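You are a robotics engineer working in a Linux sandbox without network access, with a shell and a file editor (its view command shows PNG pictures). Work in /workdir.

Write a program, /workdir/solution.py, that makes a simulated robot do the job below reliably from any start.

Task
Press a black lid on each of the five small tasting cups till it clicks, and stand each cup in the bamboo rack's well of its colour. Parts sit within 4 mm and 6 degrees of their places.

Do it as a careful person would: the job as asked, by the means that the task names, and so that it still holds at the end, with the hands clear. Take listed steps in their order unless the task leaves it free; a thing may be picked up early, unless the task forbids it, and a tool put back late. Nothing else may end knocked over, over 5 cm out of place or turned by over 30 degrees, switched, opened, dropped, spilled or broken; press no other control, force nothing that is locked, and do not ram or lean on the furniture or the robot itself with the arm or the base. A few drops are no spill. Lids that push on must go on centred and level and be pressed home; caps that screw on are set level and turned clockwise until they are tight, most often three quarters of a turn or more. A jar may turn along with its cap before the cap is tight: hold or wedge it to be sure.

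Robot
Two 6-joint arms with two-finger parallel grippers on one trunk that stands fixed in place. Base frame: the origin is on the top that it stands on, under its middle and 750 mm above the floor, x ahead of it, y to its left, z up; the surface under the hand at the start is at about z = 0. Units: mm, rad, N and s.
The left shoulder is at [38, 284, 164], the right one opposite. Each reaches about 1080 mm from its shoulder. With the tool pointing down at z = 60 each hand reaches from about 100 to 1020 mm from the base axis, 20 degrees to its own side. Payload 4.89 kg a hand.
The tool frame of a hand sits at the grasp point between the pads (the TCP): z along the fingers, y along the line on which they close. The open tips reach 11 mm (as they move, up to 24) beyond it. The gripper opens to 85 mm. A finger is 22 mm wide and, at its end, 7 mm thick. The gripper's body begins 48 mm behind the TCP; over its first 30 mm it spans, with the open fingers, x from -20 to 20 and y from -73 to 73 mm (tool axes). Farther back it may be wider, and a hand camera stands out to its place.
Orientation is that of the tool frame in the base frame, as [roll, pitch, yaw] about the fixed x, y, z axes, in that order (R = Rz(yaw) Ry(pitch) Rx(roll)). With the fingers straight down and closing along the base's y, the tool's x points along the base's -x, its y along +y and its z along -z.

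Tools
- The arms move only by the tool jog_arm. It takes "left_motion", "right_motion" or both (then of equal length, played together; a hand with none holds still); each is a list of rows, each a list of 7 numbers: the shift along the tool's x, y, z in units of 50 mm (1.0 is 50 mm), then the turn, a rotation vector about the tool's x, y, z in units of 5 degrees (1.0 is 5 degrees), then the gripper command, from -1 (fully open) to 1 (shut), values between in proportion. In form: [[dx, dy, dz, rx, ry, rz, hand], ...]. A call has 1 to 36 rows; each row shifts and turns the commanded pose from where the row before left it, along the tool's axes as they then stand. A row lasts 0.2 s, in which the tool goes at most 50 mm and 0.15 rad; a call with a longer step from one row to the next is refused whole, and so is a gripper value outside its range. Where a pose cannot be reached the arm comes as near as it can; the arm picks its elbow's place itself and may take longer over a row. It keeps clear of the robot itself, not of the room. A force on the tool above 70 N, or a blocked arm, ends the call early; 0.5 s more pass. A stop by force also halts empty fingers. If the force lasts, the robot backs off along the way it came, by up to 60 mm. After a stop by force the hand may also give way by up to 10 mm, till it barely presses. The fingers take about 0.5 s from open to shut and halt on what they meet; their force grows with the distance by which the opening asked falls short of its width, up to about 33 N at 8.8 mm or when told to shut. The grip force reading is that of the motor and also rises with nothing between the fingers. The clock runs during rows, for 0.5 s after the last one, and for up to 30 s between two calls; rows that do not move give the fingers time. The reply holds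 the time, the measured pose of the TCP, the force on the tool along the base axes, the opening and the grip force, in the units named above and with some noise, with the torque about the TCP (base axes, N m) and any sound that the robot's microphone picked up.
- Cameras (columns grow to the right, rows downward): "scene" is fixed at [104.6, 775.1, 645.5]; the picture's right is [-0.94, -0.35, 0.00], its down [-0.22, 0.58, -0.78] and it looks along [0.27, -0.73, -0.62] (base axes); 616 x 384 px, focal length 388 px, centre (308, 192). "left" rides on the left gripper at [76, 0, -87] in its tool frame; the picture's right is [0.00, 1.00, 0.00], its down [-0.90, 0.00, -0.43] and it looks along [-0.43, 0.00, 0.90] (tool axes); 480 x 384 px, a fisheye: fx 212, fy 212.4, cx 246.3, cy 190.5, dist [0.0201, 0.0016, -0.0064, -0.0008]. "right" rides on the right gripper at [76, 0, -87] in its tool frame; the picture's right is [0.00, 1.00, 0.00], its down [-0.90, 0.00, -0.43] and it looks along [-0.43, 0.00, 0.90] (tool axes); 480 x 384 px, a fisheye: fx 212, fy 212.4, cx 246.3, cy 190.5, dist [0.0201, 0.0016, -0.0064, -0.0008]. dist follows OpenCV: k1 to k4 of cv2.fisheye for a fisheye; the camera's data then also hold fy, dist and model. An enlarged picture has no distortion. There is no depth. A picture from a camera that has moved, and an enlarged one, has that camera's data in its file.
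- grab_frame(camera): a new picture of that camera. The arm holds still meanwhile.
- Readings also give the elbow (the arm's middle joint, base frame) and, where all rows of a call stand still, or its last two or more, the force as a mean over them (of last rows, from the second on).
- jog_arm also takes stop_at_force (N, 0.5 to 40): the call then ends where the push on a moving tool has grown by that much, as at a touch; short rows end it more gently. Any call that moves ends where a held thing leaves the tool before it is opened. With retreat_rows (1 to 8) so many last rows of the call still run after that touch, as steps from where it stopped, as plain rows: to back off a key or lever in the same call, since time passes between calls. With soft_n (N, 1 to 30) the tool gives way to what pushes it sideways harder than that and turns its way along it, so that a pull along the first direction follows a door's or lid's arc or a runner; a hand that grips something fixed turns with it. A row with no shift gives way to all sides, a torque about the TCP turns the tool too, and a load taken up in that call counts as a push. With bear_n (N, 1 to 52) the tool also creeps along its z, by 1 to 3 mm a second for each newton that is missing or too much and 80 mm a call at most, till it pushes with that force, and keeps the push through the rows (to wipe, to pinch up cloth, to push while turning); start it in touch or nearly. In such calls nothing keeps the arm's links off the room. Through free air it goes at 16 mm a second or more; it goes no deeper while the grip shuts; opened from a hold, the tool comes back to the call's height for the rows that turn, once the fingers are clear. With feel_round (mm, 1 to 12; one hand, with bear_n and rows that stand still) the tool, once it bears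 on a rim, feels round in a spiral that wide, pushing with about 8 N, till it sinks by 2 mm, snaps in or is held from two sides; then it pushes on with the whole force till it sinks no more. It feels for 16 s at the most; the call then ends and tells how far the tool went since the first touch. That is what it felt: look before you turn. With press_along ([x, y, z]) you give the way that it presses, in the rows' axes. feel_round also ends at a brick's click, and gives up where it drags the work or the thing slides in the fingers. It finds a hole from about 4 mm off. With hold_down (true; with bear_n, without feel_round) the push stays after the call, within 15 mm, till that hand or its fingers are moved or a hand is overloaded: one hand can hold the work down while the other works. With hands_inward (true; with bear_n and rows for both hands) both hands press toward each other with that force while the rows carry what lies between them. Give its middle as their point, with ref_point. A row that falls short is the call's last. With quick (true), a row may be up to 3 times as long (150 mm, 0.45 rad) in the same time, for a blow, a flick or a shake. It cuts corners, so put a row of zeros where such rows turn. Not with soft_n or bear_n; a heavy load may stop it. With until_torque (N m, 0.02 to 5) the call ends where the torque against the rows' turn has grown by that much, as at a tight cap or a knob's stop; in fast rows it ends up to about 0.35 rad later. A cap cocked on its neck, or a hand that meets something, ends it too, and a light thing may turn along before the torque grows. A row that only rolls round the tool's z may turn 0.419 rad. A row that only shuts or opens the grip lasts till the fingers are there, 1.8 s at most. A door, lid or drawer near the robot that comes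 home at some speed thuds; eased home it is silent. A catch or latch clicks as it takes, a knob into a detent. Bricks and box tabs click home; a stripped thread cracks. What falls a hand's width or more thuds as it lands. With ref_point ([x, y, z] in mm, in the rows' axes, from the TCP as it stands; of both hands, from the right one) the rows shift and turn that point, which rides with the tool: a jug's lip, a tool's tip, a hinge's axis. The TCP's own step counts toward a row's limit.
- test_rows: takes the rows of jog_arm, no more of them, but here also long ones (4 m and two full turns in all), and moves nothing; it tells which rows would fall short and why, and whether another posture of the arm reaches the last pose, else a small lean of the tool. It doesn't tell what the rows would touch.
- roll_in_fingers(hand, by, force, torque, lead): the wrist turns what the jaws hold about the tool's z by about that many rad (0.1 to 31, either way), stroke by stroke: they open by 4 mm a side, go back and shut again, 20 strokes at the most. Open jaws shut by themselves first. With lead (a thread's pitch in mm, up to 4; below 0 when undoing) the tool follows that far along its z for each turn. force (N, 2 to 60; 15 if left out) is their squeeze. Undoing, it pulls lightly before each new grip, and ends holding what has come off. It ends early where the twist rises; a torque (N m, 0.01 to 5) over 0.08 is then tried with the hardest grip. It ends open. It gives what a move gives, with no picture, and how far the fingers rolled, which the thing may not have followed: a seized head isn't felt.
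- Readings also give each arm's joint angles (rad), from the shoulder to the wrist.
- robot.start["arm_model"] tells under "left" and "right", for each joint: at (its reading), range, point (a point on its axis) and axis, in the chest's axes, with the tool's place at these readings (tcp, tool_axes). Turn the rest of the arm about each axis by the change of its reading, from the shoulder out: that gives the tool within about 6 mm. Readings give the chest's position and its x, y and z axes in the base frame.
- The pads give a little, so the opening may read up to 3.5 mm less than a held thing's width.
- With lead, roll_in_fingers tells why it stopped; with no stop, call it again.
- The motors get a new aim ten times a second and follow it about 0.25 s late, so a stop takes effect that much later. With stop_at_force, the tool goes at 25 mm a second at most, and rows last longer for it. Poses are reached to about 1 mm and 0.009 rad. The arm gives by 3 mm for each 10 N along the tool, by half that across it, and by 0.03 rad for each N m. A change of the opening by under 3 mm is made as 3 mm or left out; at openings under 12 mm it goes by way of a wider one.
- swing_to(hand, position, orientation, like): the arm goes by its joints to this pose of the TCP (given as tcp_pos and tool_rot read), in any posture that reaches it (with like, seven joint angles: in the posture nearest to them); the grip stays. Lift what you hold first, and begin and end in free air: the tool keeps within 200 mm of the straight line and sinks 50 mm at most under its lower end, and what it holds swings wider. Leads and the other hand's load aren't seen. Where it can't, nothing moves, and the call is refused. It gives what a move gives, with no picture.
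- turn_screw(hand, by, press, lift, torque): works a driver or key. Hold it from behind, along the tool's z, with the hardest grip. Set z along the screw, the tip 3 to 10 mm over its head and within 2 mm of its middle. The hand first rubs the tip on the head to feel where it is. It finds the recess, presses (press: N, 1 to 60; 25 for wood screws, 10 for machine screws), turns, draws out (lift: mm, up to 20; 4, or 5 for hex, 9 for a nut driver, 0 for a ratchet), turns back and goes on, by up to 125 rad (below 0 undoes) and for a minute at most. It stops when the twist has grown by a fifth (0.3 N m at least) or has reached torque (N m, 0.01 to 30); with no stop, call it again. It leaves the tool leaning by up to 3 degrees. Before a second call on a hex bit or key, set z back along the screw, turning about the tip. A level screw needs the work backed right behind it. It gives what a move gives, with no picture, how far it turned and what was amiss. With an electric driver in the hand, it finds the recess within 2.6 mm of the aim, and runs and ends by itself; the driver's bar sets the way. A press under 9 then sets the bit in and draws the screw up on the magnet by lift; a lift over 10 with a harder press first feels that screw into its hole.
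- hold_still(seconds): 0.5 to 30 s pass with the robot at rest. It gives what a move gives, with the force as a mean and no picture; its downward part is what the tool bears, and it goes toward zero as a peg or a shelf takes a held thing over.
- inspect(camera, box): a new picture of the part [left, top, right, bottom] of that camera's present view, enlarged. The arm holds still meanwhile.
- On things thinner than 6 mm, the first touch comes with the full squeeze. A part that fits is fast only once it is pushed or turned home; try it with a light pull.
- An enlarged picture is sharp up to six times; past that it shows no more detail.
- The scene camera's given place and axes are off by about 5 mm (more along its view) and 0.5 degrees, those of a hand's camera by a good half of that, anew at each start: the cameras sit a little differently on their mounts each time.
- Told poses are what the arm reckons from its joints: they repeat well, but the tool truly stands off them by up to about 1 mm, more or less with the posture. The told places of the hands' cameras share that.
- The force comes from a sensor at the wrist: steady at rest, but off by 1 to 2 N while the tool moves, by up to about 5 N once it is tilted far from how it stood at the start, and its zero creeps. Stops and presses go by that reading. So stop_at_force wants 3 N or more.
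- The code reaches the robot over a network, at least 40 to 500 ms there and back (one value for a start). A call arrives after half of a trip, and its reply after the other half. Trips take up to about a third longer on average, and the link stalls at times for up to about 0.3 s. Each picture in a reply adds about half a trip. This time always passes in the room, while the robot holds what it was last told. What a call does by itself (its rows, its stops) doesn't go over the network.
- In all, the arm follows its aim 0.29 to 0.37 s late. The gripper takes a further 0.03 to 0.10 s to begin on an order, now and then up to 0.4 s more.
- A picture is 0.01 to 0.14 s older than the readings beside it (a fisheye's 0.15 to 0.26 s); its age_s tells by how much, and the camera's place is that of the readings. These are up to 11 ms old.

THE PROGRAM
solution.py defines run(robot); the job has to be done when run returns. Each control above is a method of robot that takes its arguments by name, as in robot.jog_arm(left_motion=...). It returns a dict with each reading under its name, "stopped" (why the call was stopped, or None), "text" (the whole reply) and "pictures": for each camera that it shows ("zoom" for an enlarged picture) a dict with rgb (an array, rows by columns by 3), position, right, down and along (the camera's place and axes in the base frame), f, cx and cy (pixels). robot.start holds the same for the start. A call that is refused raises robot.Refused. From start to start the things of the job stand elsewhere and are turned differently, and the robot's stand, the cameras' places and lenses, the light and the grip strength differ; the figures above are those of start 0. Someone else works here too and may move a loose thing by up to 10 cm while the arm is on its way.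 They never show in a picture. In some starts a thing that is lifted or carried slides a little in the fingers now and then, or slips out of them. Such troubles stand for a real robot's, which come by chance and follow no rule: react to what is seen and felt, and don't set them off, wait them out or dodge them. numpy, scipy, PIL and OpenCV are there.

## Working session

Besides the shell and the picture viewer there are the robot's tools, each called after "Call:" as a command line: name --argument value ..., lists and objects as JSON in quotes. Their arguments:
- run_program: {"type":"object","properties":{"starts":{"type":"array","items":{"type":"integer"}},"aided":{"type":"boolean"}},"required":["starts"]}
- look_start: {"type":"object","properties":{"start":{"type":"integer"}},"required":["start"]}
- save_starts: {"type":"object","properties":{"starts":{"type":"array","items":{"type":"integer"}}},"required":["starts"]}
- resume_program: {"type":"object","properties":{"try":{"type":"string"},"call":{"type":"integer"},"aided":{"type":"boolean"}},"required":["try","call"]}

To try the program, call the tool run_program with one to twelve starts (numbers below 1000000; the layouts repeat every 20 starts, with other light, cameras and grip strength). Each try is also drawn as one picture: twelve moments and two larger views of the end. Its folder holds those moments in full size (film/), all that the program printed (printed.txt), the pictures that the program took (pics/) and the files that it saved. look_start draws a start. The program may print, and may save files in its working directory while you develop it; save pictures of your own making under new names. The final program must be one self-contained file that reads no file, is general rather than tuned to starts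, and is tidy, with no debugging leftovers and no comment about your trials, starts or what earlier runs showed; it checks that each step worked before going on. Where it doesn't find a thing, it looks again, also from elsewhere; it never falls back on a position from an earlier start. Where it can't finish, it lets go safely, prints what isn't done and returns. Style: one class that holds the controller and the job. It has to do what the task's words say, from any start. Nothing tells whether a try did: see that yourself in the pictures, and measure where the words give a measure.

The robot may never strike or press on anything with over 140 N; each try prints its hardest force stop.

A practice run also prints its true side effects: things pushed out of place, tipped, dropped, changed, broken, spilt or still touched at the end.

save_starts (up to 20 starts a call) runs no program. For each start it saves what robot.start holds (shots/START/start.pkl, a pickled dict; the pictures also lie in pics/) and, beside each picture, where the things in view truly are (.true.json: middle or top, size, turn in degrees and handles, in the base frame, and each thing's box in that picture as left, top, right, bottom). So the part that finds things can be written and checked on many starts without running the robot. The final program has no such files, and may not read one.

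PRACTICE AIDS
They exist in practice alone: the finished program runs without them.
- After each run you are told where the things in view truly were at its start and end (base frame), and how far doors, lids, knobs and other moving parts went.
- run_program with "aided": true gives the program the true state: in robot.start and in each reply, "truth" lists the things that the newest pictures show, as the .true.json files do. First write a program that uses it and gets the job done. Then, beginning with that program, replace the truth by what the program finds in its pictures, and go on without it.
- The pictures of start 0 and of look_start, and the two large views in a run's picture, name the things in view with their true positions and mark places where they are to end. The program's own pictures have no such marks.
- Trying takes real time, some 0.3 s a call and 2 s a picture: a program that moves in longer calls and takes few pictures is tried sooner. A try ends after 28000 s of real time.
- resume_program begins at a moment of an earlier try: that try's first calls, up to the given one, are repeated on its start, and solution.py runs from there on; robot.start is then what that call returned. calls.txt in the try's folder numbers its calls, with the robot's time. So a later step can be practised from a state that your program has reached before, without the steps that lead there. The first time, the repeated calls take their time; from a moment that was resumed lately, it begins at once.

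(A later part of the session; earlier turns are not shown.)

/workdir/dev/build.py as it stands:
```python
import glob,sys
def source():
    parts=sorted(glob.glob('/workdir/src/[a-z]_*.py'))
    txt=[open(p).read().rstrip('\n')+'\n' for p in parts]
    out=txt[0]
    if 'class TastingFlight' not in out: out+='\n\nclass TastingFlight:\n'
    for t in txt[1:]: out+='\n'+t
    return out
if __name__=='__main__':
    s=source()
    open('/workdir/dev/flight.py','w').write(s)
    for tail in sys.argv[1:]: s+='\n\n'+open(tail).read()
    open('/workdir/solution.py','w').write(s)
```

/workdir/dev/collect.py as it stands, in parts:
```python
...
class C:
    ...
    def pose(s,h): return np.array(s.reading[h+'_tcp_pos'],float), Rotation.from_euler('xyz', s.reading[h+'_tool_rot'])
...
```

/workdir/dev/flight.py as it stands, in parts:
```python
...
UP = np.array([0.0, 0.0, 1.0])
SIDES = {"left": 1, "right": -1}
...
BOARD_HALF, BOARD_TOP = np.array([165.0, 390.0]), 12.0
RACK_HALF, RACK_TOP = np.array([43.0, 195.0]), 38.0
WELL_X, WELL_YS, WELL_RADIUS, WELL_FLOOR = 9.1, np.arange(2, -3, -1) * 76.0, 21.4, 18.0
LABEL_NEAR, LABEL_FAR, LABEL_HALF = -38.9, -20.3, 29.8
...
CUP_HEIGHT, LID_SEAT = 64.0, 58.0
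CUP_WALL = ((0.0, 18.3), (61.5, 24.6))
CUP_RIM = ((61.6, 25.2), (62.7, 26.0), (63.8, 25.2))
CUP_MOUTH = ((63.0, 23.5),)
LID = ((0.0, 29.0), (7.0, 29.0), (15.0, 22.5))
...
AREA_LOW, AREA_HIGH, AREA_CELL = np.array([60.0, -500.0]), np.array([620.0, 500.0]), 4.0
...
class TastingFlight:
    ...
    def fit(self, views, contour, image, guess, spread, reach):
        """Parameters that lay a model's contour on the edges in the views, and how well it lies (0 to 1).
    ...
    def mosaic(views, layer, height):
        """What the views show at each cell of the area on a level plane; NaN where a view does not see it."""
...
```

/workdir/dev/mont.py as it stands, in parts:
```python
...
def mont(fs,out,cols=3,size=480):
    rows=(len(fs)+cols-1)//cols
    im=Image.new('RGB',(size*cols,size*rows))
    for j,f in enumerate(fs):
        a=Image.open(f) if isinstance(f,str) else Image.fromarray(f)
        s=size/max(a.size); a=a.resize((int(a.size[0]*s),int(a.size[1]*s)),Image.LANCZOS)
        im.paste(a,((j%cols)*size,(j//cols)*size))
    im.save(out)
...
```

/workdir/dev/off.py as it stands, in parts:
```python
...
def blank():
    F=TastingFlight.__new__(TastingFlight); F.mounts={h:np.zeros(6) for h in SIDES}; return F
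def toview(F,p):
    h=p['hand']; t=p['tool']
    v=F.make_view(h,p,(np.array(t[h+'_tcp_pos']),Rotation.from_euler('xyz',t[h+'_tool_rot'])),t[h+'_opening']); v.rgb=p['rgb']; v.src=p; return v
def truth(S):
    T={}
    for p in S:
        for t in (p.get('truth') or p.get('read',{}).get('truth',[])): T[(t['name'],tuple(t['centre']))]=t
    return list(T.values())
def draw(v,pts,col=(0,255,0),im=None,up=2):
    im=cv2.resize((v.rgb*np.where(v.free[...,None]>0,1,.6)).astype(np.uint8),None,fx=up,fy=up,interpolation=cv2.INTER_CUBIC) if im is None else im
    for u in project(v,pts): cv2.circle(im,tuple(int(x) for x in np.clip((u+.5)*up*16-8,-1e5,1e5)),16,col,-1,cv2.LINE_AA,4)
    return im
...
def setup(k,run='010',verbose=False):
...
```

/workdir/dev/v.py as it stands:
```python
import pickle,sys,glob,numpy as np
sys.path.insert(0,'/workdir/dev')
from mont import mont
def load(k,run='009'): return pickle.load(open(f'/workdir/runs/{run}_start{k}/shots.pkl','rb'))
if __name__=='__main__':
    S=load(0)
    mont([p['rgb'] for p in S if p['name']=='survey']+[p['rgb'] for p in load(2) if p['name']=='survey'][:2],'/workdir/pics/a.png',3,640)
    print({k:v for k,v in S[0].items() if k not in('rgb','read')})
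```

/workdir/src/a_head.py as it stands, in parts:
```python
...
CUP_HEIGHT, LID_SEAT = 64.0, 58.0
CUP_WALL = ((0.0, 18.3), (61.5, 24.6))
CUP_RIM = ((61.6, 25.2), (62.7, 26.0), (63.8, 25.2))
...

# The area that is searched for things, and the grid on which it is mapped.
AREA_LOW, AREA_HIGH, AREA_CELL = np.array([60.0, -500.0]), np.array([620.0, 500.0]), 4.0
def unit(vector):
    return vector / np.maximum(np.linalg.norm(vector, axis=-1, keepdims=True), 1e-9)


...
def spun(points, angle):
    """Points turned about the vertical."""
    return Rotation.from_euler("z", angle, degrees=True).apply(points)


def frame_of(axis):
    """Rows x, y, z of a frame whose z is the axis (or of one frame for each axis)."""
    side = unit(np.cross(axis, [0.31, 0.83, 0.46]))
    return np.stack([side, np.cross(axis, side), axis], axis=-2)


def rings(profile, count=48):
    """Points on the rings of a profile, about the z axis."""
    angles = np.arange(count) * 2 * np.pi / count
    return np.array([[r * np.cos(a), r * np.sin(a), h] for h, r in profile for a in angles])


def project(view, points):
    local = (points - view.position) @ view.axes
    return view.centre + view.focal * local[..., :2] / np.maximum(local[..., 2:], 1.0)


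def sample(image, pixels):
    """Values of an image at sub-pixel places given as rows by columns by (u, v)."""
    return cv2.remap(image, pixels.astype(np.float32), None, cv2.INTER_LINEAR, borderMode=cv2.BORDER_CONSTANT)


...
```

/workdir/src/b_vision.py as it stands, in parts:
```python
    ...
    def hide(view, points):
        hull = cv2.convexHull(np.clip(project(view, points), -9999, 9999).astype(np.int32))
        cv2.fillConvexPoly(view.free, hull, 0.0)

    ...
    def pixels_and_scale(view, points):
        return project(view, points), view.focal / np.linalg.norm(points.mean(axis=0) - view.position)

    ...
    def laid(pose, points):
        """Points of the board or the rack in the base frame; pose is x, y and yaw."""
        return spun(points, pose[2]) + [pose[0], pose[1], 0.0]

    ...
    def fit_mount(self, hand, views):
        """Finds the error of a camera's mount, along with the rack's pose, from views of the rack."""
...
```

```bash
cd /workdir && cat > src/d_things.py <<'E'
    # ------------------------------------------------------------------ cups and lids in pictures

    @staticmethod
    def parts(thing):
        """Profiles of a thing's convex parts, the top one first, and whether each is black."""
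        if thing.colour is None:
            return [(LID, True)]
        if thing.lidded:
            return [([(h + LID_SEAT, r) for h, r in LID], True), (CUP_WALL, False)]
        return [(CUP_RIM, False), (CUP_WALL, False), (CUP_MOUTH, False)]

    def surface(self, thing):
        """Points on the rings of a thing, in the base frame."""
        return thing.foot + np.vstack([rings(profile, 24) for profile, _ in self.parts(thing)]) @ frame_of(thing.axis)

    def fit_thing(self, views, thing, reach, shift, lean):
        """The thing laid on its outline in the views; shift and lean tell how sure its pose is."""
        frame = frame_of(thing.axis)
        pivot = np.array([0.0, 0.0, 4.0 if thing.colour is None else CUP_HEIGHT - 2.0])

        def placed(values, points):
            turned = Rotation.from_rotvec([*values[3:], 0.0], degrees=True).apply(points - pivot)
            return thing.foot + values[:3] + (turned + pivot) @ frame

        def contour(view, values):
            starts, ends, dark, cover = [], [], [], None
            for profile, black in self.parts(thing):
                if profile is CUP_MOUTH and unit(view.position - thing.foot - CUP_HEIGHT * thing.axis) @ thing.axis < 0.3:
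                    continue
                points = rings(profile, 72)
                pixels = project(view, placed(values, points)).astype(np.float32)
                order = cv2.convexHull(pixels, returnPoints=False).ravel()
                order = np.append(order, order[0])
                length = np.append(0.0, np.cumsum(np.linalg.norm(np.diff(pixels[order], axis=0), axis=1)))
                along = (np.arange(64) + 0.5) / 64 * length[-1]
                first, second, middle = (np.column_stack([np.interp(along + lead * length[-1], length, column)
                                                          for column in points[order].T]) for lead in (-0.007, 0.007, 0.0))
                shown = np.ones(len(along), bool)
                if profile is CUP_WALL:
                    shown = np.array([cv2.pointPolygonTest(cover, tuple(at), True) < -2.0
                                      for at in project(view, placed(values, middle))])
                elif cover is None:
                    cover = pixels[order]
                starts.append(middle[shown])
                ends.append((middle + second - first)[shown])
                dark.append(np.full(shown.sum(), black))
            return np.vstack(starts), np.vstack(ends), np.concatenate(dark)

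        def image(view, values, points):
            return self.pixels_and_scale(view, placed(values, points))

        views = [view for view in views if self.shows(view, thing.foot + pivot @ frame)]
        values, quality = self.fit(views, contour, image, np.zeros(5), np.array([*shift, lean, lean]), reach)
        foot, head = placed(values, np.array([[0.0, 0.0, 0.0], [0.0, 0.0, 1.0]]))
        return Record(**{**vars(thing), "foot": foot, "axis": head - foot, "quality": quality})

    @staticmethod
    def shows(view, point):
        """Whether a point lies in the picture, and is seen steeply enough to tell its place."""
        pixel = project(view, point)
        inside = np.all(pixel > 5) and np.all(pixel < np.array(view.free.shape[::-1]) - 5)
        return inside and unit(view.position - point)[2] > 0.55
E
cat > dev/t4.py <<'E'
from off import *
import time
ims=[];E={'lid':[],'cup':[]}
for k in (0,2,9,10,19,34):
    S=load(k,'009'); F=blank(); r=[t for t in truth(S) if 'rack' in t['name']][0]['centre']
    for h in SIDES:
        F.rack=np.array([r[0],r[1],0.]); _,F.mounts[h],q=F.fit_mount(h,[toview(F,p) for p in S if p['name']=='calibzoom' and p['hand']==h])
    for p in S:
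        if p['name']!='close' or p['target']['tilt']: continue
        t=p['target']; v=toview(F,p); lid='lid' in t['name']; foot=np.array([*t['centre'][:2],t['foot_top_z'][0]])
        th=Record(colour=None if lid else 0,lidded=False,foot=foot+[3,-3,0],axis=UP)
        g=F.fit_thing([v],th,7,(8,8,.5),.5); g2=F.fit_thing([v],g,2,(8,8,8),5)
        top=lambda g:g.foot+g.axis*(4 if lid else 62)-foot-UP*(4 if lid else 62)
        d=unit((v.position-foot)*[1,1,0])
        E['lid' if lid else 'cup'].append(np.r_[top(g),top(g)@d,g.quality,top(g2),np.degrees(g2.axis@d),g2.quality])
        if k in (0,2): 
            im=draw(v,F.surface(g),up=2)[200:800,180:780]; ims.append(im)
for n,e in E.items():
    e=np.array(e); print(n,len(e)); print(e.mean(0).round(2)); print(e.std(0).round(2)); print(e.min(0).round(2)); print(e.max(0).round(2))
mont([ims[i] for i in (0,3,5,7,13,14)],'/workdir/pics/a.png',3,600)
E
python3 dev/t4.py
```

```text
lid 28
[ 0.39  0.43 -0.35  0.07  0.47  1.39 -0.23 -6.97  0.88  0.85]
[1.32 0.97 0.2  1.45 0.04 1.2  1.82 1.42 1.96 0.1 ]
[-1.59 -1.7  -0.8  -5.22  0.36 -0.6  -3.37 -9.09 -7.89  0.55]
[ 5.33  1.77  0.02  1.6   0.54  5.05  3.11 -1.17  4.18  0.97]
cup 27
[-0.01  0.04  0.3  -0.1   0.78 -0.08  0.02  0.56  0.74  0.79]
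[0.55 0.47 0.5  0.46 0.06 0.55 0.43 0.99 0.71 0.06]
[-0.9  -0.91 -0.69 -0.93  0.62 -0.94 -0.84 -1.56 -0.68  0.7 ]
[1.19 0.78 1.45 0.71 0.91 1.1  0.68 2.19 1.63 0.91]
```

View /workdir/pics/a.png

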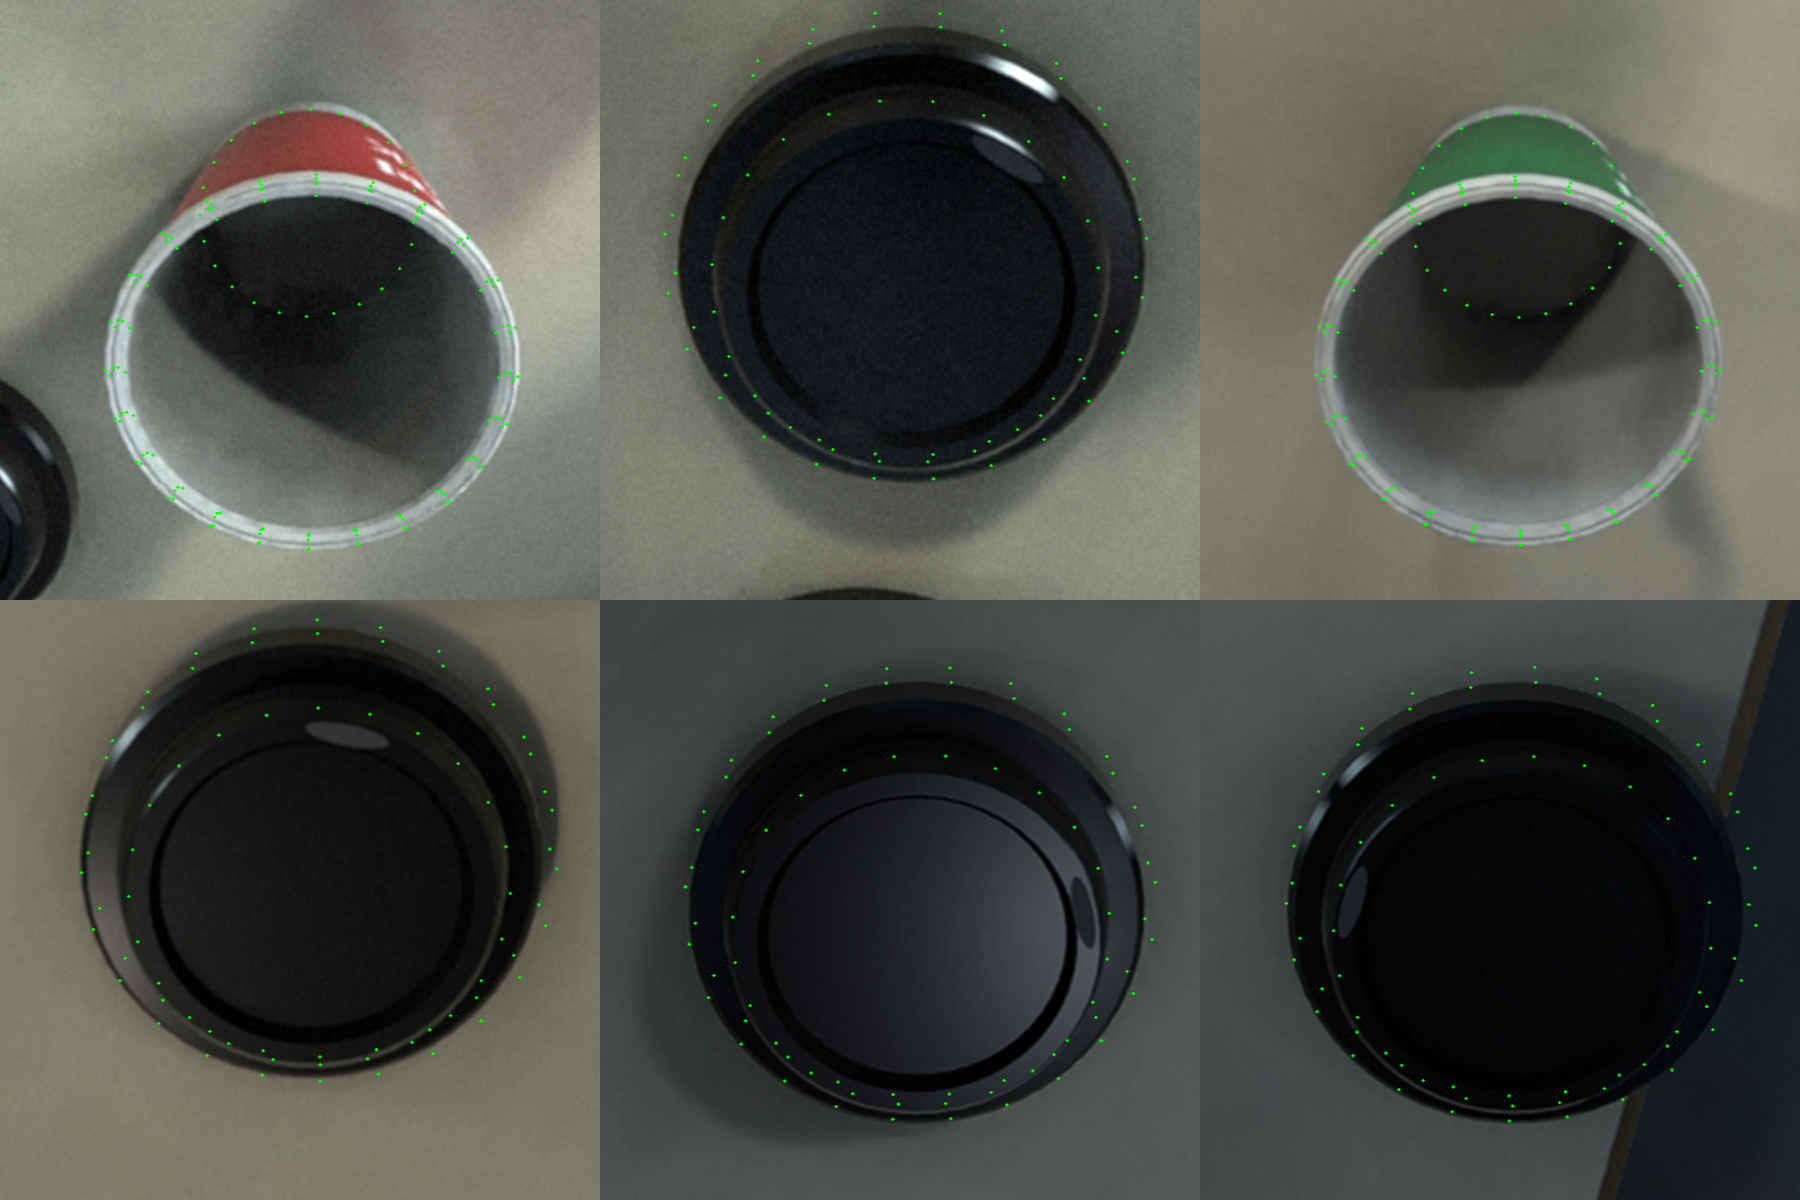

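```bash
cd /workdir && cat > dev/t5.py <<'E'
from off import *
from scipy.signal import find_peaks
flight.LID=((0,27.8),(5,27.8),(15,22.5))
D={'lid':[],'cup':[]}
for k in (0,2,9,10,19,34):
    S=load(k,'009'); F=blank(); r=[t for t in truth(S) if 'rack' in t['name']][0]['centre']
    for h in SIDES:
        F.rack=np.array([r[0],r[1],0.]); _,F.mounts[h],q=F.fit_mount(h,[toview(F,p) for p in S if p['name']=='calibzoom' and p['hand']==h])
    for p in S:
        if p['name']!='close' or p['target']['tilt']: continue
        t=p['target']; v=toview(F,p); lid='lid' in t['name']; foot=np.array([*t['centre'][:2],t['foot_top_z'][0]])
        th=Record(colour=None if lid else 0,lidded=False,foot=foot,axis=UP)
        if not lid: foot=F.fit_thing([v],th,3,(8,8,.1),.1).foot
        d=unit((v.position-foot)*[1,1,0]); e=np.cross(UP,d); R=np.arange(14,34,.05)
        z=0 if lid else 62.7
        prof=lambda a,z:np.mean([sample(v.logs,project(v,foot+z*UP+R[:,None]*(np.cos(b)*d+np.sin(b)*e))[None])[0] for b in np.radians(a+np.array([-8,-4,0,4,8]))],0)
        D['lid' if lid else 'cup'].append([prof(0,z),prof(90,z),prof(180,z),prof(270,z),prof(0,0)])
        if lid: geo=(np.hypot(*(v.position-foot)[:2]),v.position[2]-foot[2])
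print('lid cam',geo)
for n,A in D.items():
    A=np.array(A); G=np.gradient(A.mean(-1),axis=2).mean(0)*20; N=np.linalg.norm(np.gradient(A,axis=2),axis=-1).mean(0)*20
    for j,name in enumerate(['near','side','far','side','near z0']):
        print(n,name,' '.join('%.2f(%.2f/%.2f)'%(R[i],G[j,i],N[j,i]) for i in find_peaks(N[j],height=.15,prominence=.04)[0]))
E
python3 dev/t5.py
```

```text
lid cam (np.float64(80.23577820716284), np.float64(207.25831904430885))
lid near 14.25(0.21/0.75) 15.55(0.19/0.57) 17.00(0.30/0.74) 17.60(0.14/0.73) 18.80(0.05/0.55) 19.85(-0.30/0.55) 21.30(-0.26/0.63) 22.35(-0.18/0.50) 23.50(0.09/0.38) 24.70(0.52/0.96) 24.90(0.51/0.90) 26.20(0.47/1.19) 28.20(0.29/0.64)
lid side 18.85(-0.04/0.51) 19.15(0.06/0.47) 19.70(0.23/0.52) 20.55(0.27/0.50) 23.30(0.17/0.40) 25.00(-0.34/0.74) 28.95(0.87/1.56)
lid far 23.35(-0.15/0.32) 24.60(-0.27/0.57) 25.80(0.13/0.40) 27.05(0.32/0.63) 28.40(0.13/0.64) 29.75(0.31/1.79) 30.60(-0.05/1.80) 31.30(0.73/1.48)
lid side 17.95(-0.20/0.45) 18.55(-0.18/0.50) 19.30(0.06/0.43) 19.90(0.29/0.52) 23.05(0.20/0.46) 24.65(-0.28/0.85) 28.50(0.51/1.18)
lid near z0 14.25(0.21/0.75) 15.55(0.19/0.57) 17.00(0.30/0.74) 17.60(0.14/0.73) 18.80(0.05/0.55) 19.85(-0.30/0.55) 21.30(-0.26/0.63) 22.35(-0.18/0.50) 23.50(0.09/0.38) 24.70(0.52/0.96) 24.90(0.51/0.90) 26.20(0.47/1.19) 28.20(0.29/0.64)
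cup near 23.20(1.95/3.38) 25.25(0.28/0.61) 26.35(-1.00/1.87) 28.90(0.22/0.58) 29.30(0.09/0.35) 29.95(-0.21/0.47) 31.35(0.13/0.37) 32.25(-0.12/0.36)
cup side 23.60(0.43/0.75) 25.15(-0.29/0.56) 25.55(0.34/0.68) 26.20(-0.58/1.01)
cup far 23.15(0.31/0.53) 25.40(-0.26/0.50) 25.65(-0.04/0.45) 26.70(-0.54/0.94)
cup side 23.40(0.39/0.68) 25.00(-0.28/0.49) 25.55(0.37/0.69) 26.05(-0.69/1.21)
cup near z0 16.85(0.60/1.16) 18.55(-0.50/0.88)
```

```bash
cd /workdir && python3 - <<'E'
s=open('src/a_head.py').read()
a=s.index("CUP_WALL ="); b=s.index("# The area")
s=s[:a]+'''CUP_SLEEVE = ((9.0, 19.4), (61.5, 24.6))
CUP_RIM = ((61.6, 25.3), (62.7, 26.1), (63.8, 25.3))
CUP_MOUTH = ((63.0, 23.4),)
LID = ((0.0, 28.1), (5.8, 27.9), (15.0, 22.3))

'''+s[b:]
open('src/a_head.py','w').write(s)
s=open('src/d_things.py').read().replace('CUP_WALL','CUP_SLEEVE')
open('src/d_things.py','w').write(s)
E
python3 dev/t4.py; sed -i 's/return \[(LID, True)\]/return [(LID, True), (LID[1:2], True)]/' src/d_things.py; python3 dev/t4.py
```

```text
lid 28
[ 0.13 -0.17 -0.02 -0.58  0.75  0.12 -0.25  0.92 -3.77  0.87]
[0.94 0.82 0.67 0.95 0.1  0.8  0.87 0.98 3.06 0.05]
[-1.42 -1.58 -0.97 -2.91  0.53 -1.16 -2.41 -1.6  -6.96  0.72]
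[2.95 1.91 1.3  1.46 0.94 2.59 1.5  2.1  1.95 0.97]
cup 27
[-0.09  0.02  0.3   0.01  0.86 -0.16  0.03  0.65  0.07  0.84]
[0.54 0.46 0.51 0.48 0.05 0.55 0.47 0.86 0.35 0.05]
[-0.9  -0.88 -0.64 -0.73  0.74 -1.15 -0.8  -1.33 -1.39  0.73]
[1.07 0.71 1.4  0.81 0.95 0.99 0.76 2.43 0.53 0.93]
lid 28
[-0.26 -0.    0.73  0.07  0.81 -0.25  0.05  1.27 -1.11  0.84]
[0.67 0.65 0.66 0.77 0.05 0.68 0.75 1.04 1.57 0.05]
[-1.65 -1.96 -1.22 -1.75  0.69 -1.85 -2.2  -1.63 -4.62  0.7 ]
[1.66 1.04 1.45 1.69 0.9  1.42 1.38 2.37 1.46 0.91]
cup 27
[-0.09  0.02  0.3   0.01  0.86 -0.16  0.03  0.65  0.07  0.84]
[0.54 0.46 0.51 0.48 0.05 0.55 0.47 0.86 0.35 0.05]
[-0.9  -0.88 -0.64 -0.73  0.74 -1.15 -0.8  -1.33 -1.39  0.73]
[1.07 0.71 1.4  0.81 0.95 0.99 0.76 2.43 0.53 0.93]
```

View /workdir/pics/a.png

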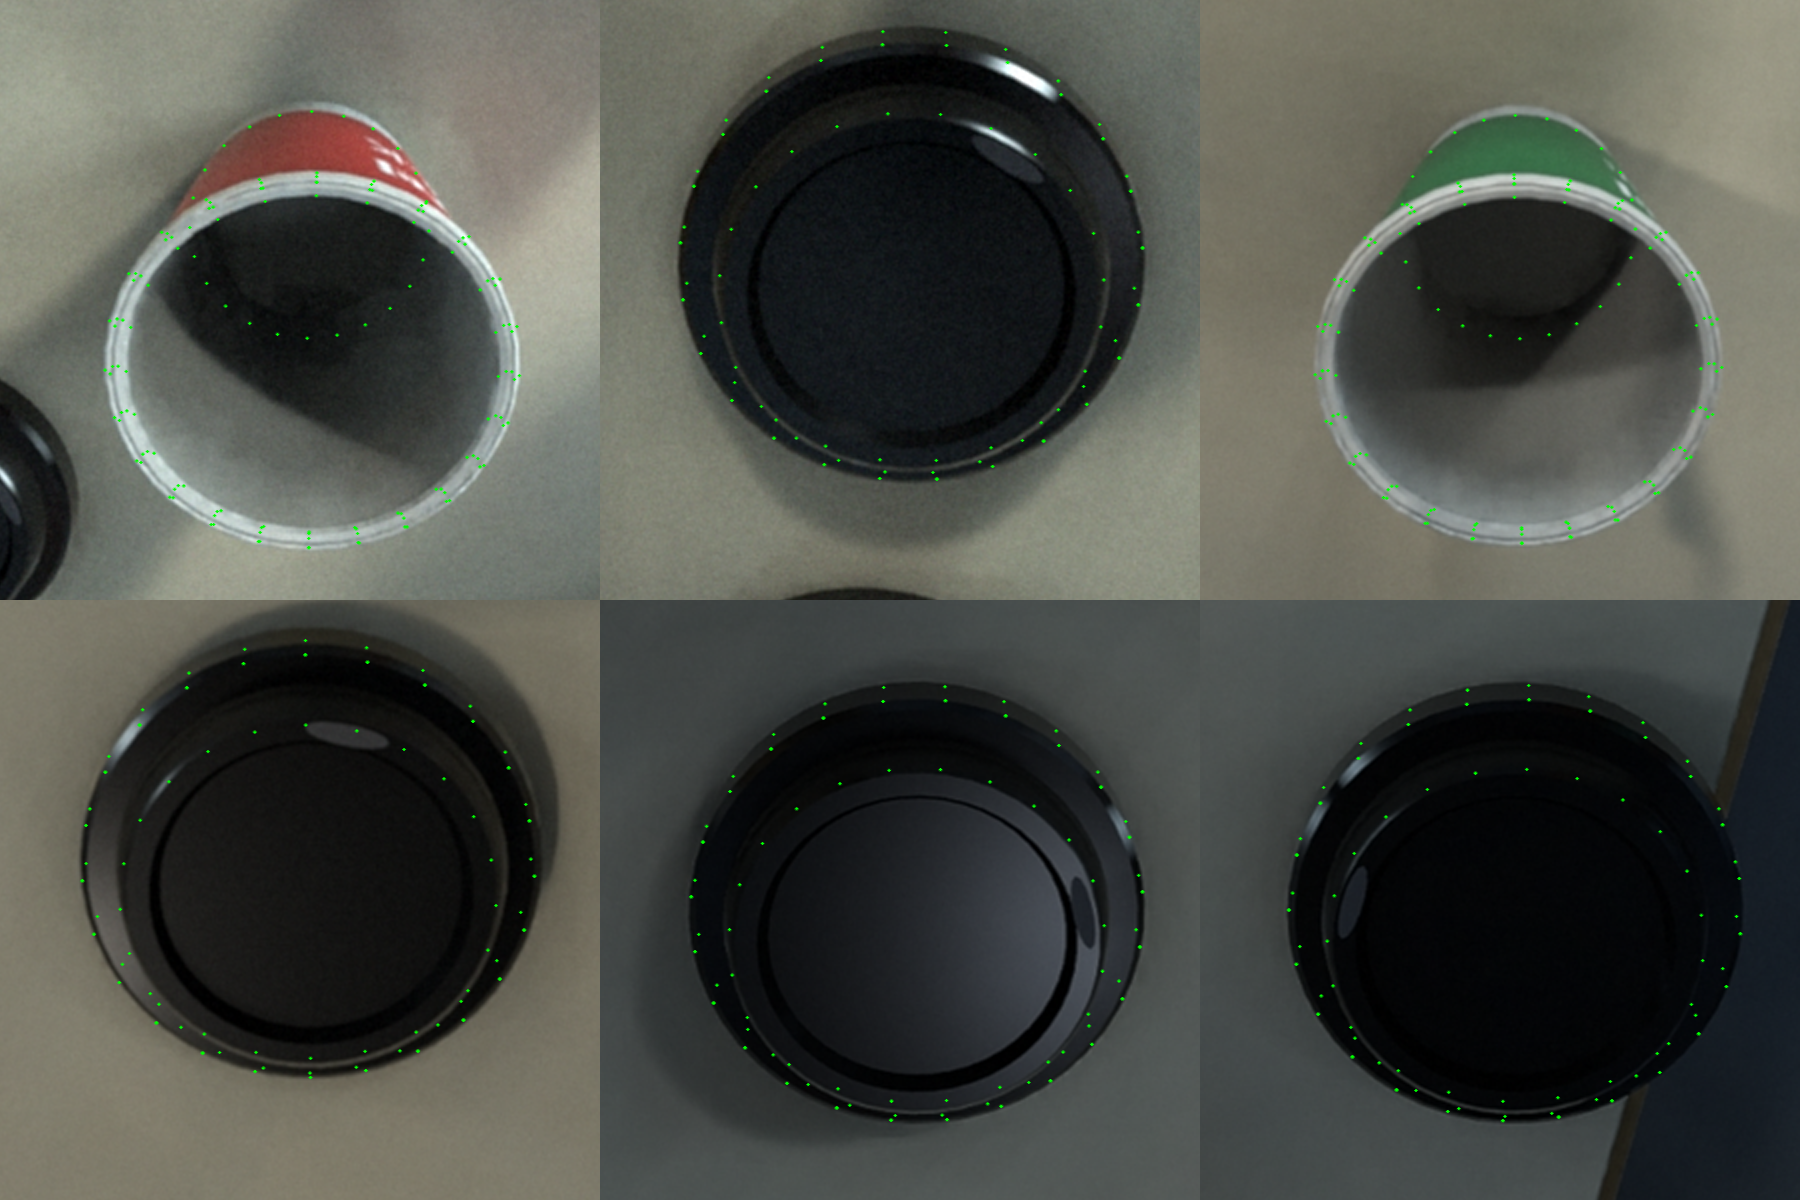

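```bash
cd /workdir && cat >> src/d_things.py <<'E'

    def paint(self, view):
        """Maps of where each label's colour, and last of all black, stands out in a view."""
        tint, window = self.tint(view), np.ones((81, 81), np.uint8)
        rack = Record(**{**vars(view), "free": np.ones_like(view.free)})
        self.hide(rack, self.laid(self.rack, np.array(list(product(*zip(-RACK_HALF, RACK_HALF), (BOARD_TOP, RACK_TOP))))))
        maps = []
        for label, y in zip(self.labels, WELL_YS):
            along, across = unit(label), unit(label)[::-1] * [1, -1]
            match = cv2.GaussianBlur((tint @ along - 2.0 * np.abs(tint @ across)).astype(np.float32), (0, 0), 1.0)
            match = np.maximum(match, 0.0)
            ground = cv2.morphologyEx(match, cv2.MORPH_OPEN, window)
            if (rack.free == 0).any():
                ground[rack.free == 0] = np.percentile(match[rack.free == 0], 70)
            marks = Record(**{**vars(view), "free": np.ones_like(view.free)})
            self.hide(marks, self.laid(self.rack, rings([(RACK_TOP, WELL_RADIUS + 4)]) + [WELL_X, y, 0]))
            self.hide(marks, self.laid(self.rack, np.array(list(product(
                (-RACK_HALF[0] - 2, LABEL_FAR + 3), (y - LABEL_HALF - 3, y + LABEL_HALF + 3), (BOARD_TOP, RACK_TOP))))))
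            maps.append(np.clip((match - ground) / (0.4 * np.linalg.norm(label)), 0.0, 1.0) * marks.free)
        dark = cv2.morphologyEx(view.logs.max(axis=2), cv2.MORPH_BLACKHAT, window)
        view.maps = [layer.astype(np.float32) for layer in (*maps, np.clip(dark, 0.0, 1.0))]

    def ground(self, places):
        """Height of what a thing would stand on at each of these places."""
        places = np.atleast_2d(places)
        heights = np.where(self.inside(self.board, BOARD_HALF, places) > 0, BOARD_TOP, 0.0)
        return np.where(self.inside(self.rack, RACK_HALF, places) > 0, RACK_TOP, heights)

    @staticmethod
    def inside(pose, half, places):
        """How far places lie inside a rectangle's edge."""
        places = np.atleast_2d(places)
        local = spun(np.column_stack([places[:, :2] - pose[:2], np.zeros(len(places))]), -pose[2])
        return (half - np.abs(local[:, :2])).min(axis=1)

    def peaks(self, views, layer, height, count):
        """The places on a level plane where a map is strongest over all views."""
        chart = self.mosaic(views, lambda view: view.maps[layer], height).mean(axis=0).filled(0.0).astype(np.float32)
        chart = cv2.GaussianBlur(chart, (0, 0), 14.0 / AREA_CELL)
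        cells = np.argwhere((chart == cv2.dilate(chart, np.ones((9, 9), np.uint8))) & (chart > 0.04))
        return [AREA_LOW + AREA_CELL * cell for cell in sorted(cells, key=lambda cell: -chart[tuple(cell)])[:count]]

    def sleeve_score(self, views, colour, feet, axis):
        """How well a cup of this colour with its foot at each of these places explains the views."""
        (low, narrow), (high, wide) = CUP_SLEEVE
        points = rings(list(zip(np.linspace(low + 3, high - 5, 5), np.linspace(narrow, wide, 5))), 16)
        normals = unit(unit(points * [1, 1, 0]) - 0.1 * UP) @ frame_of(axis)
        points = points @ frame_of(axis)
        score, area = np.zeros(len(feet)), 1e-9
        for view in views:
            if self.shows(view, feet.mean(axis=0) + 32 * axis):
                weights = normals @ unit(view.position - feet.mean(axis=0) - 32 * axis)
                pixels = project(view, feet[:, None] + points[weights > 0.1])
                score += (sample(view.maps[colour], pixels) - 0.25) * sample(view.free, pixels) @ weights[weights > 0.1]
                area += len(points) / np.pi
        return score / area

    def blackness(self, views, thing, profile):
        pixels = [(view, project(view, thing.foot + rings(profile) @ frame_of(thing.axis))[None])
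                  for view in views if self.shows(view, thing.foot + profile[0][0] * thing.axis)]
        shown = [sample(view.maps[-1], at)[sample(view.free, at) > 0.99] for view, at in pixels]
        return np.mean(np.concatenate([[0.0], *shown]))

    def find_cup(self, views, colour):
        """The cup of a colour, standing, lying or upside down, with or without a lid."""
        slope = np.radians(7.5)
        lying = [spun([np.cos(slope), 0.0, np.sin(slope)], heading) for heading in range(0, 360, 20)]
        guesses = []
        for peak in self.peaks(views, colour, 38.0, 3):
            places = peak + np.array(list(product(np.arange(-24.0, 25.0, 4.0), repeat=2)))
            for axis, middle in [(UP, 32.0), (-UP, 36.0)] + [(axis, 22.7) for axis in lying]:
                feet = np.column_stack([places, self.ground(places) + middle]) - 32.0 * axis
                scores = self.sleeve_score(views, colour, feet, axis)
                guesses.append((scores.max(), feet[np.argmax(scores)], axis))
        guesses.sort(key=lambda guess: -guess[0])
        best = None
        for score, foot, axis in guesses[:1] + [g for g in guesses[1:] if g[2] is UP][:2] + guesses[1:5]:
            if score < 0.01:
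                continue
            for lidded in (False, True):
                cup = Record(colour=colour, lidded=lidded, foot=foot, axis=axis)
                cup = self.fit_thing(views, cup, 6.0, (8.0, 8.0, 4.0), 3.0 if axis is UP else 8.0)
                cup = self.fit_thing(views, cup, 2.0, (8.0, 8.0, 8.0), 8.0)
                cup.score = self.sleeve_score(views, colour, cup.foot[None], cup.axis)[0]
                cup.black = self.blackness(views, cup, [(CUP_HEIGHT, 24.8)])
                if self.verbose: print('      ', colour, round(score, 2), axis.round(1), lidded, cup.foot.round(), cup.axis.round(2), 'q', round(cup.quality, 2), 's', round(cup.score, 2), 'b', round(cup.black, 2))
                if best is None or cup.quality > best.quality:
                    best = cup
        return best

    def find_lids(self, views):
        lids = []
        for peak in self.peaks(views, -1, 20.0, 25):
            lid = Record(colour=None, lidded=False, foot=np.append(peak, self.ground(peak)), axis=UP)
            lid = self.fit_thing(views, lid, 8.0, (8.0, 8.0, 4.0), 2.0)
            lid = self.fit_thing(views, lid, 2.0, (8.0, 8.0, 8.0), 8.0)
            lid.black = self.blackness(views, lid, [(6.0, 25.0), (14.0, 15.0)])
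            lids.append(lid)
        return lids
E
cat > dev/t6.py <<'E'
from off import *
import time
cols=['green','yellow','red','blue','purple']
for k in map(int,sys.argv[1:]):
    F,V,CV,T=setup(k); F.verbose=False; t0=time.time()
    for v in V: F.paint(v)
    print(k,'paint',round(time.time()-t0,1))
    for i,c in enumerate(cols):
        t=[t for t in T if t['name'].startswith(c+' tast')][0]; t0=time.time()
        g=F.find_cup(V,i)
        print('  ',c,g and ((g.foot+32*g.axis-t['centre']).round(1),g.axis.round(2),g.lidded,'q %.2f s %.2f b %.2f'%(g.quality,g.score,g.black)),t['tilt'],round(time.time()-t0,1))
    L=np.array([t['centre'] for t in T if 'sip lid' in t['name']]); t0=time.time(); good=[];bad=[]
    for g in F.find_lids(V):
        d=g.foot+[0,0,8]-L; d=d[np.argmin(np.linalg.norm(d,axis=1))]
        if np.linalg.norm(d)<8: good.append('%s %.0f q%.2f b%.2f'%(d.round(1),np.degrees(np.arccos(g.axis[2])),g.quality,g.black))
        else: bad.append((round(g.quality,2),round(g.black,2),*g.foot.round()))
    print('   lids',good,round(time.time()-t0,1)); print('   false',np.array(sorted(bad)[::-1][:3]).tolist())
    mont([np.dstack([v.maps[2]+v.maps[1]+v.maps[4]*.7+v.maps[5]*.3,v.maps[0]+v.maps[1]+v.maps[5]*.3,v.maps[3]+v.maps[4]+v.maps[5]*.3]).clip(0,1).__mul__(255).astype(np.uint8) for v in V],'/workdir/pics/a.png',4,400)
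E
python3 dev/t6.py 0 19 14 2
```

```text
0 paint 0.5Traceback (most recent call last):
  File "/workdir/dev/t6.py", line 10, in <module>
    g=F.find_cup(V,i)
  File "/workdir/dev/flight.py", line 420, in find_cup
    scores = self.sleeve_score(views, colour, feet, axis)
  File "/workdir/dev/flight.py", line 401, in sleeve_score
    score += (sample(view.maps[colour], pixels) - 0.25) * sample(view.free, pixels) @ weights[weights > 0.1]
              ~~~~~~^^^^^^^^^^^^^^^^^^^^^^^^^^^
  File "/workdir/dev/flight.py", line 66, in sample
    return cv2.remap(image, pixels.astype(np.float32), None, cv2.INTER_LINEAR, borderMode=cv2.BORDER_CONSTANT)
           ~~~~~~~~~^^^^^^^^^^^^^^^^^^^^^^^^^^^^^^^^^^^^^^^^^^^^^^^^^^^^^^^^^^^^^^^^^^^^^^^^^^^^^^^^^^^^^^^^^^
cv2.error: OpenCV(4.12.0) /io/opencv/modules/imgproc/src/imgwarp.cpp:1703: error: (-215:Assertion failed) !_map1.empty() in function 'remap'
```

View /workdir/pics/a.png

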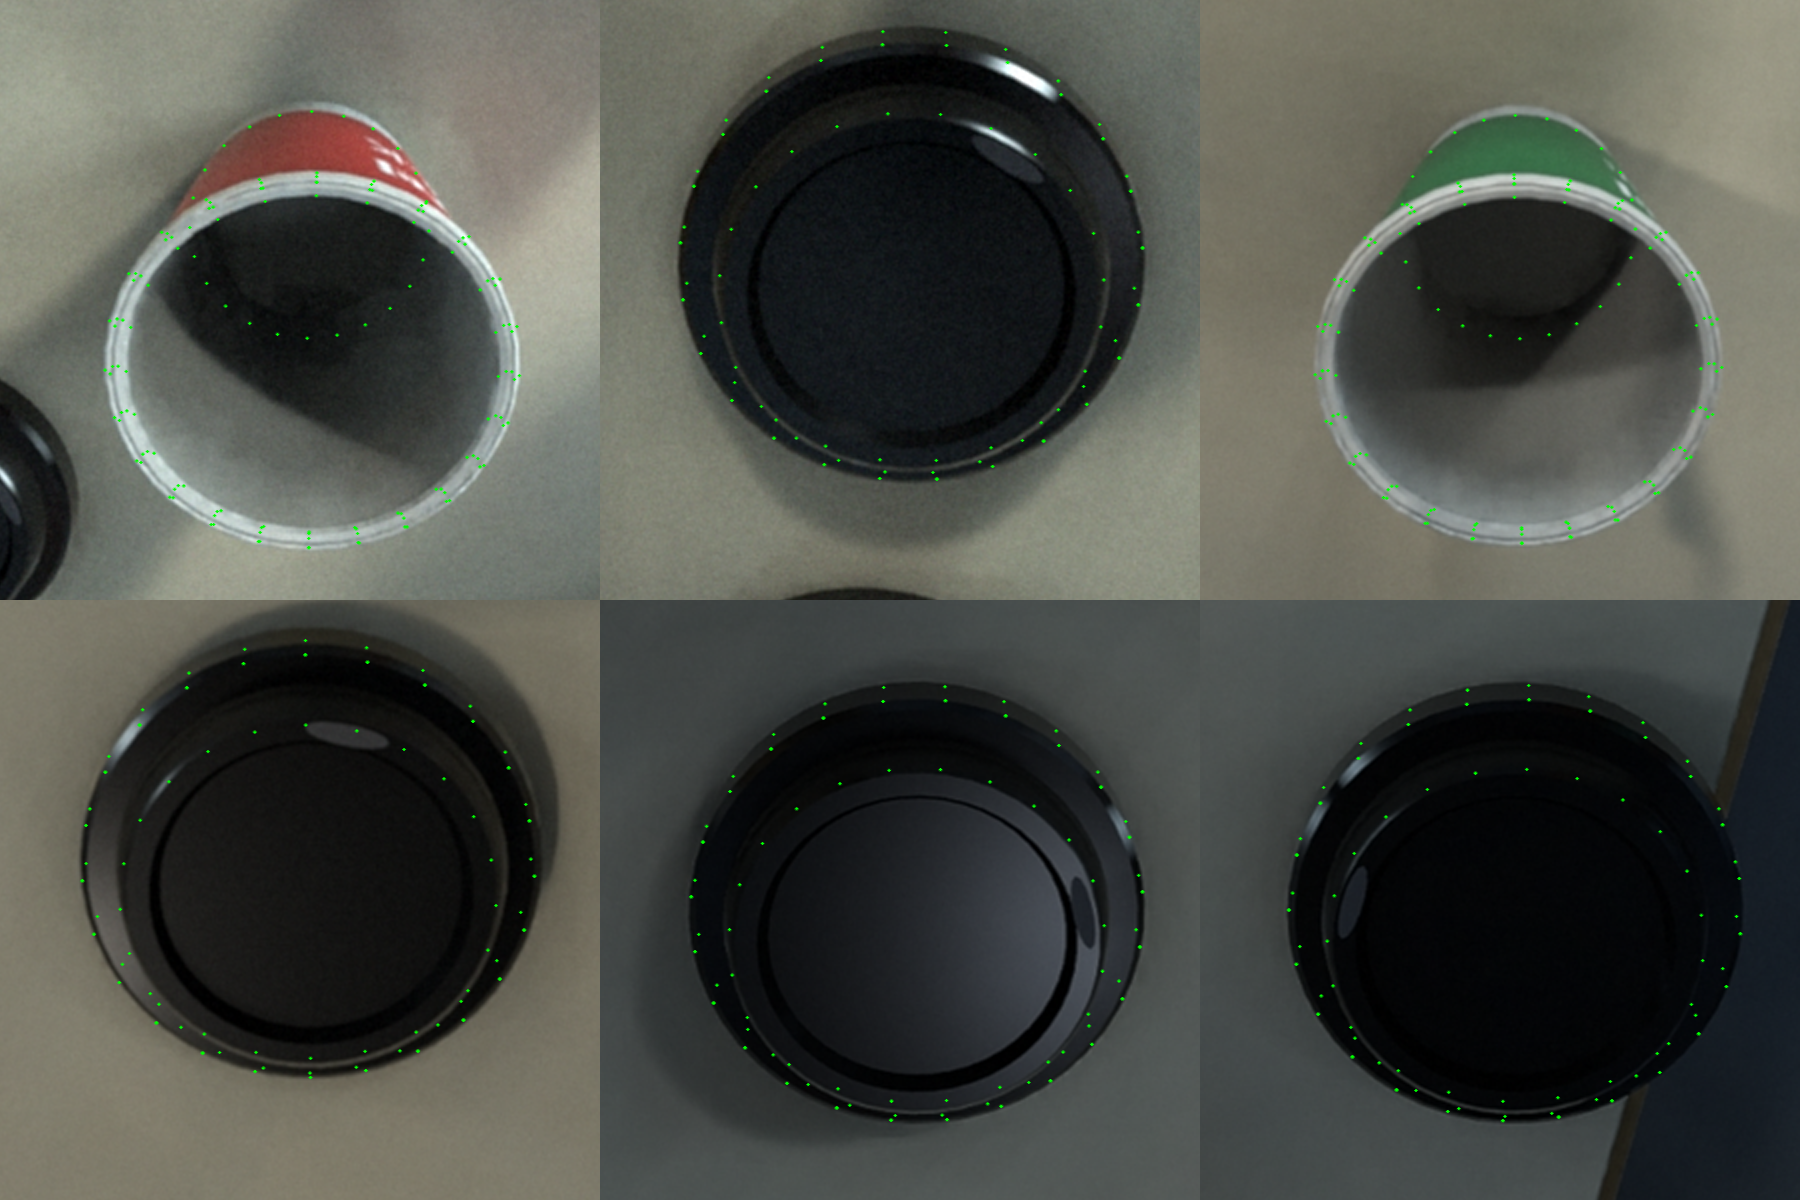

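```bash
cd /workdir && python3 - <<'E'
s=open('src/d_things.py').read()
s=s.replace('''                weights = normals @ unit(view.position - feet.mean(axis=0) - 32 * axis)
                pixels = project(view, feet[:, None] + points[weights > 0.1])
                score += (sample(view.maps[colour], pixels) - 0.25) * sample(view.free, pixels) @ weights[weights > 0.1]
''','''                weights = np.maximum(normals @ unit(view.position - feet.mean(axis=0) - 32 * axis), 0.0)
                pixels = project(view, feet[:, None] + points)
                score += (sample(view.maps[colour], pixels) - 0.25) * sample(view.free, pixels) @ weights
''')
open('src/d_things.py','w').write(s)
E
python3 dev/t6.py 0 19 14 2
```

```text
0 paint 0.6
   green (array([ 0.2, -0.5,  1. ]), array([0., 0., 1.]), False, 'q 0.41 s 0.15 b 0.15') 0 1.1
   yellow (array([-0.5,  0.4,  6.1]), array([0.05, 0.02, 1.  ]), False, 'q 0.46 s 0.25 b 0.57') 0 2.0
   red (array([0.6, 0.3, 0.8]), array([ 0.02, -0.02,  1.  ]), False, 'q 0.35 s 0.19 b 0.18') 0 1.8
   blue (array([  68.6, -740.7,  -18.1]), array([-0.94, -0.34,  0.08]), False, 'q 0.32 s 0.73 b 0.63') 0 1.7
   purple (array([ 0.5, -0.2,  0.2]), array([-0.02,  0.02,  1.  ]), False, 'q 0.34 s 0.13 b 0.14') 0 1.1
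   lids ['[ 0.6  0.4 -2.9] 5 q0.53 b0.98', '[ 1.2  0.8 -3.4] 5 q0.53 b0.99', '[ 0.4 -0.1 -2.9] 4 q0.59 b1.00', '[-0.3  1.1 -3.8] 7 q0.42 b0.93', '[-0.2  0.  -2.6] 6 q0.44 b0.79'] 3.7
   false [[0.28999999165534973, 0.74, 622.0, -418.0, -1.0], [0.23999999463558197, 0.66, 589.0, -148.0, 5.0], [0.20999999344348907, 0.71, 590.0, -112.0, -4.0]]
19 paint 0.5
   green (array([-1.1, -0.3, -1.1]), array([ 0.01, -0.01,  1.  ]), False, 'q 0.49 s 0.11 b 0.15') 0 1.1
   yellow (array([-3.4,  0.1, -3.2]), array([-0.99, -0.03,  0.12]), False, 'q 0.36 s 0.71 b 0.20') 83 2.7
   red (array([-0.1,  1.6, -1.2]), array([ 0.01, -0.  ,  1.  ]), False, 'q 0.41 s 0.25 b 0.29') 0 1.6
   blue (array([-1.5, -0.7, -2.2]), array([ 0.  , -0.01,  1.  ]), False, 'q 0.46 s 0.21 b 0.18') 0 1.8
   purple (array([-2.1,  0.5, -2.3]), array([0.  , 0.01, 1.  ]), False, 'q 0.48 s 0.24 b 0.32') 0 2.1
   lids ['[ 1.4 -0.  -2.4] 4 q0.61 b1.00', '[-0.2 -0.6 -1.2] 4 q0.62 b1.00', '[-0.5 -0.7 -3. ] 5 q0.59 b0.98', '[ 0.8  0.3 -3.1] 4 q0.63 b0.94', '[ 0.5  1.9 -2.8] 9 q0.43 b0.88'] 4.3
   false [[0.2800000011920929, 0.79, 619.0, -443.0, -3.0], [0.23999999463558197, 0.85, 573.0, -138.0, 12.0], [0.23000000417232513, 0.82, 469.0, -444.0, 3.0]]
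14 paint 0.4
   green (array([-0.7,  1.4, -0. ]), array([-0.  , -0.01,  1.  ]), False, 'q 0.42 s 0.08 b 0.18') 0 1.0
   yellow (array([-3.7,  0.2, -0.2]), array([-0.02,  0.  ,  1.  ]), False, 'q 0.29 s 0.19 b 0.37') 0 1.8
   red (array([-0.8,  0.7,  1.9]), array([ 0.03, -0.01,  1.  ]), False, 'q 0.30 s 0.03 b 0.32') 0 1.8
   blue (array([  11.3, -626.4,  -17.3]), array([-0.02,  0.03,  1.  ]), False, 'q 0.30 s 0.17 b 0.52') 0 1.5
   purple (array([-3.4,  1.8, -3.2]), array([-0.99,  0.05,  0.13]), False, 'q 0.42 s 0.69 b 0.33') 83 2.7
   lids ['[-0.4  1.6 -2. ] 2 q0.61 b0.99', '[-1.3 -1.1  0.8] 4 q0.45 b0.98', '[-1.5 -1.5 -0.1] 6 q0.46 b0.96', '[-0.6  1.2 -1.7] 4 q0.36 b0.95', '[-1.5  0.7 -2.3] 8 q0.47 b0.94'] 4.1
   false [[0.33000001311302185, 0.62, 261.0, -204.0, -0.0], [0.3100000023841858, 0.74, 322.0, -53.0, 23.0], [0.25, 0.71, 292.0, 161.0, 14.0]]
2 paint 0.4
   green (array([-0.7, -0. , -0.5]), array([-0., -0.,  1.]), False, 'q 0.42 s 0.11 b 0.17') 0 1.1
   yellow (array([-0.5,  0.8,  0.8]), array([-0.  , -0.03,  1.  ]), False, 'q 0.39 s 0.22 b 0.30') 0 1.6
   red (array([ 0.3, -0.3,  1.8]), array([ 0.02, -0.02,  1.  ]), False, 'q 0.40 s 0.15 b 0.30') 0 1.5
   blue (array([ 100.9, -515.3,   16.7]), array([-0.03, -0.02,  1.  ]), False, 'q 0.32 s 0.37 b 0.50') 83 1.6
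   purple (array([-0.9,  0.8, -0.7]), array([-0.02,  0.  ,  1.  ]), False, 'q 0.44 s 0.16 b 0.23') 0 2.3
   lids ['[-2.4 -2.8 -4.5] 6 q0.48 b0.98', '[-1.1 -2.  -3.7] 3 q0.47 b0.99', '[-1.6 -0.1 -2.3] 4 q0.55 b0.98', '[-1.5  0.  -2.1] 6 q0.51 b0.95', '[-2.4  1.3 -0.2] 3 q0.44 b0.85'] 3.9
   false [[0.27000001072883606, 0.69, 245.0, 188.0, 14.0], [0.2199999988079071, 0.6, 310.0, -464.0, -2.0], [0.2199999988079071, 0.5, 474.0, 175.0, 41.0]]
```

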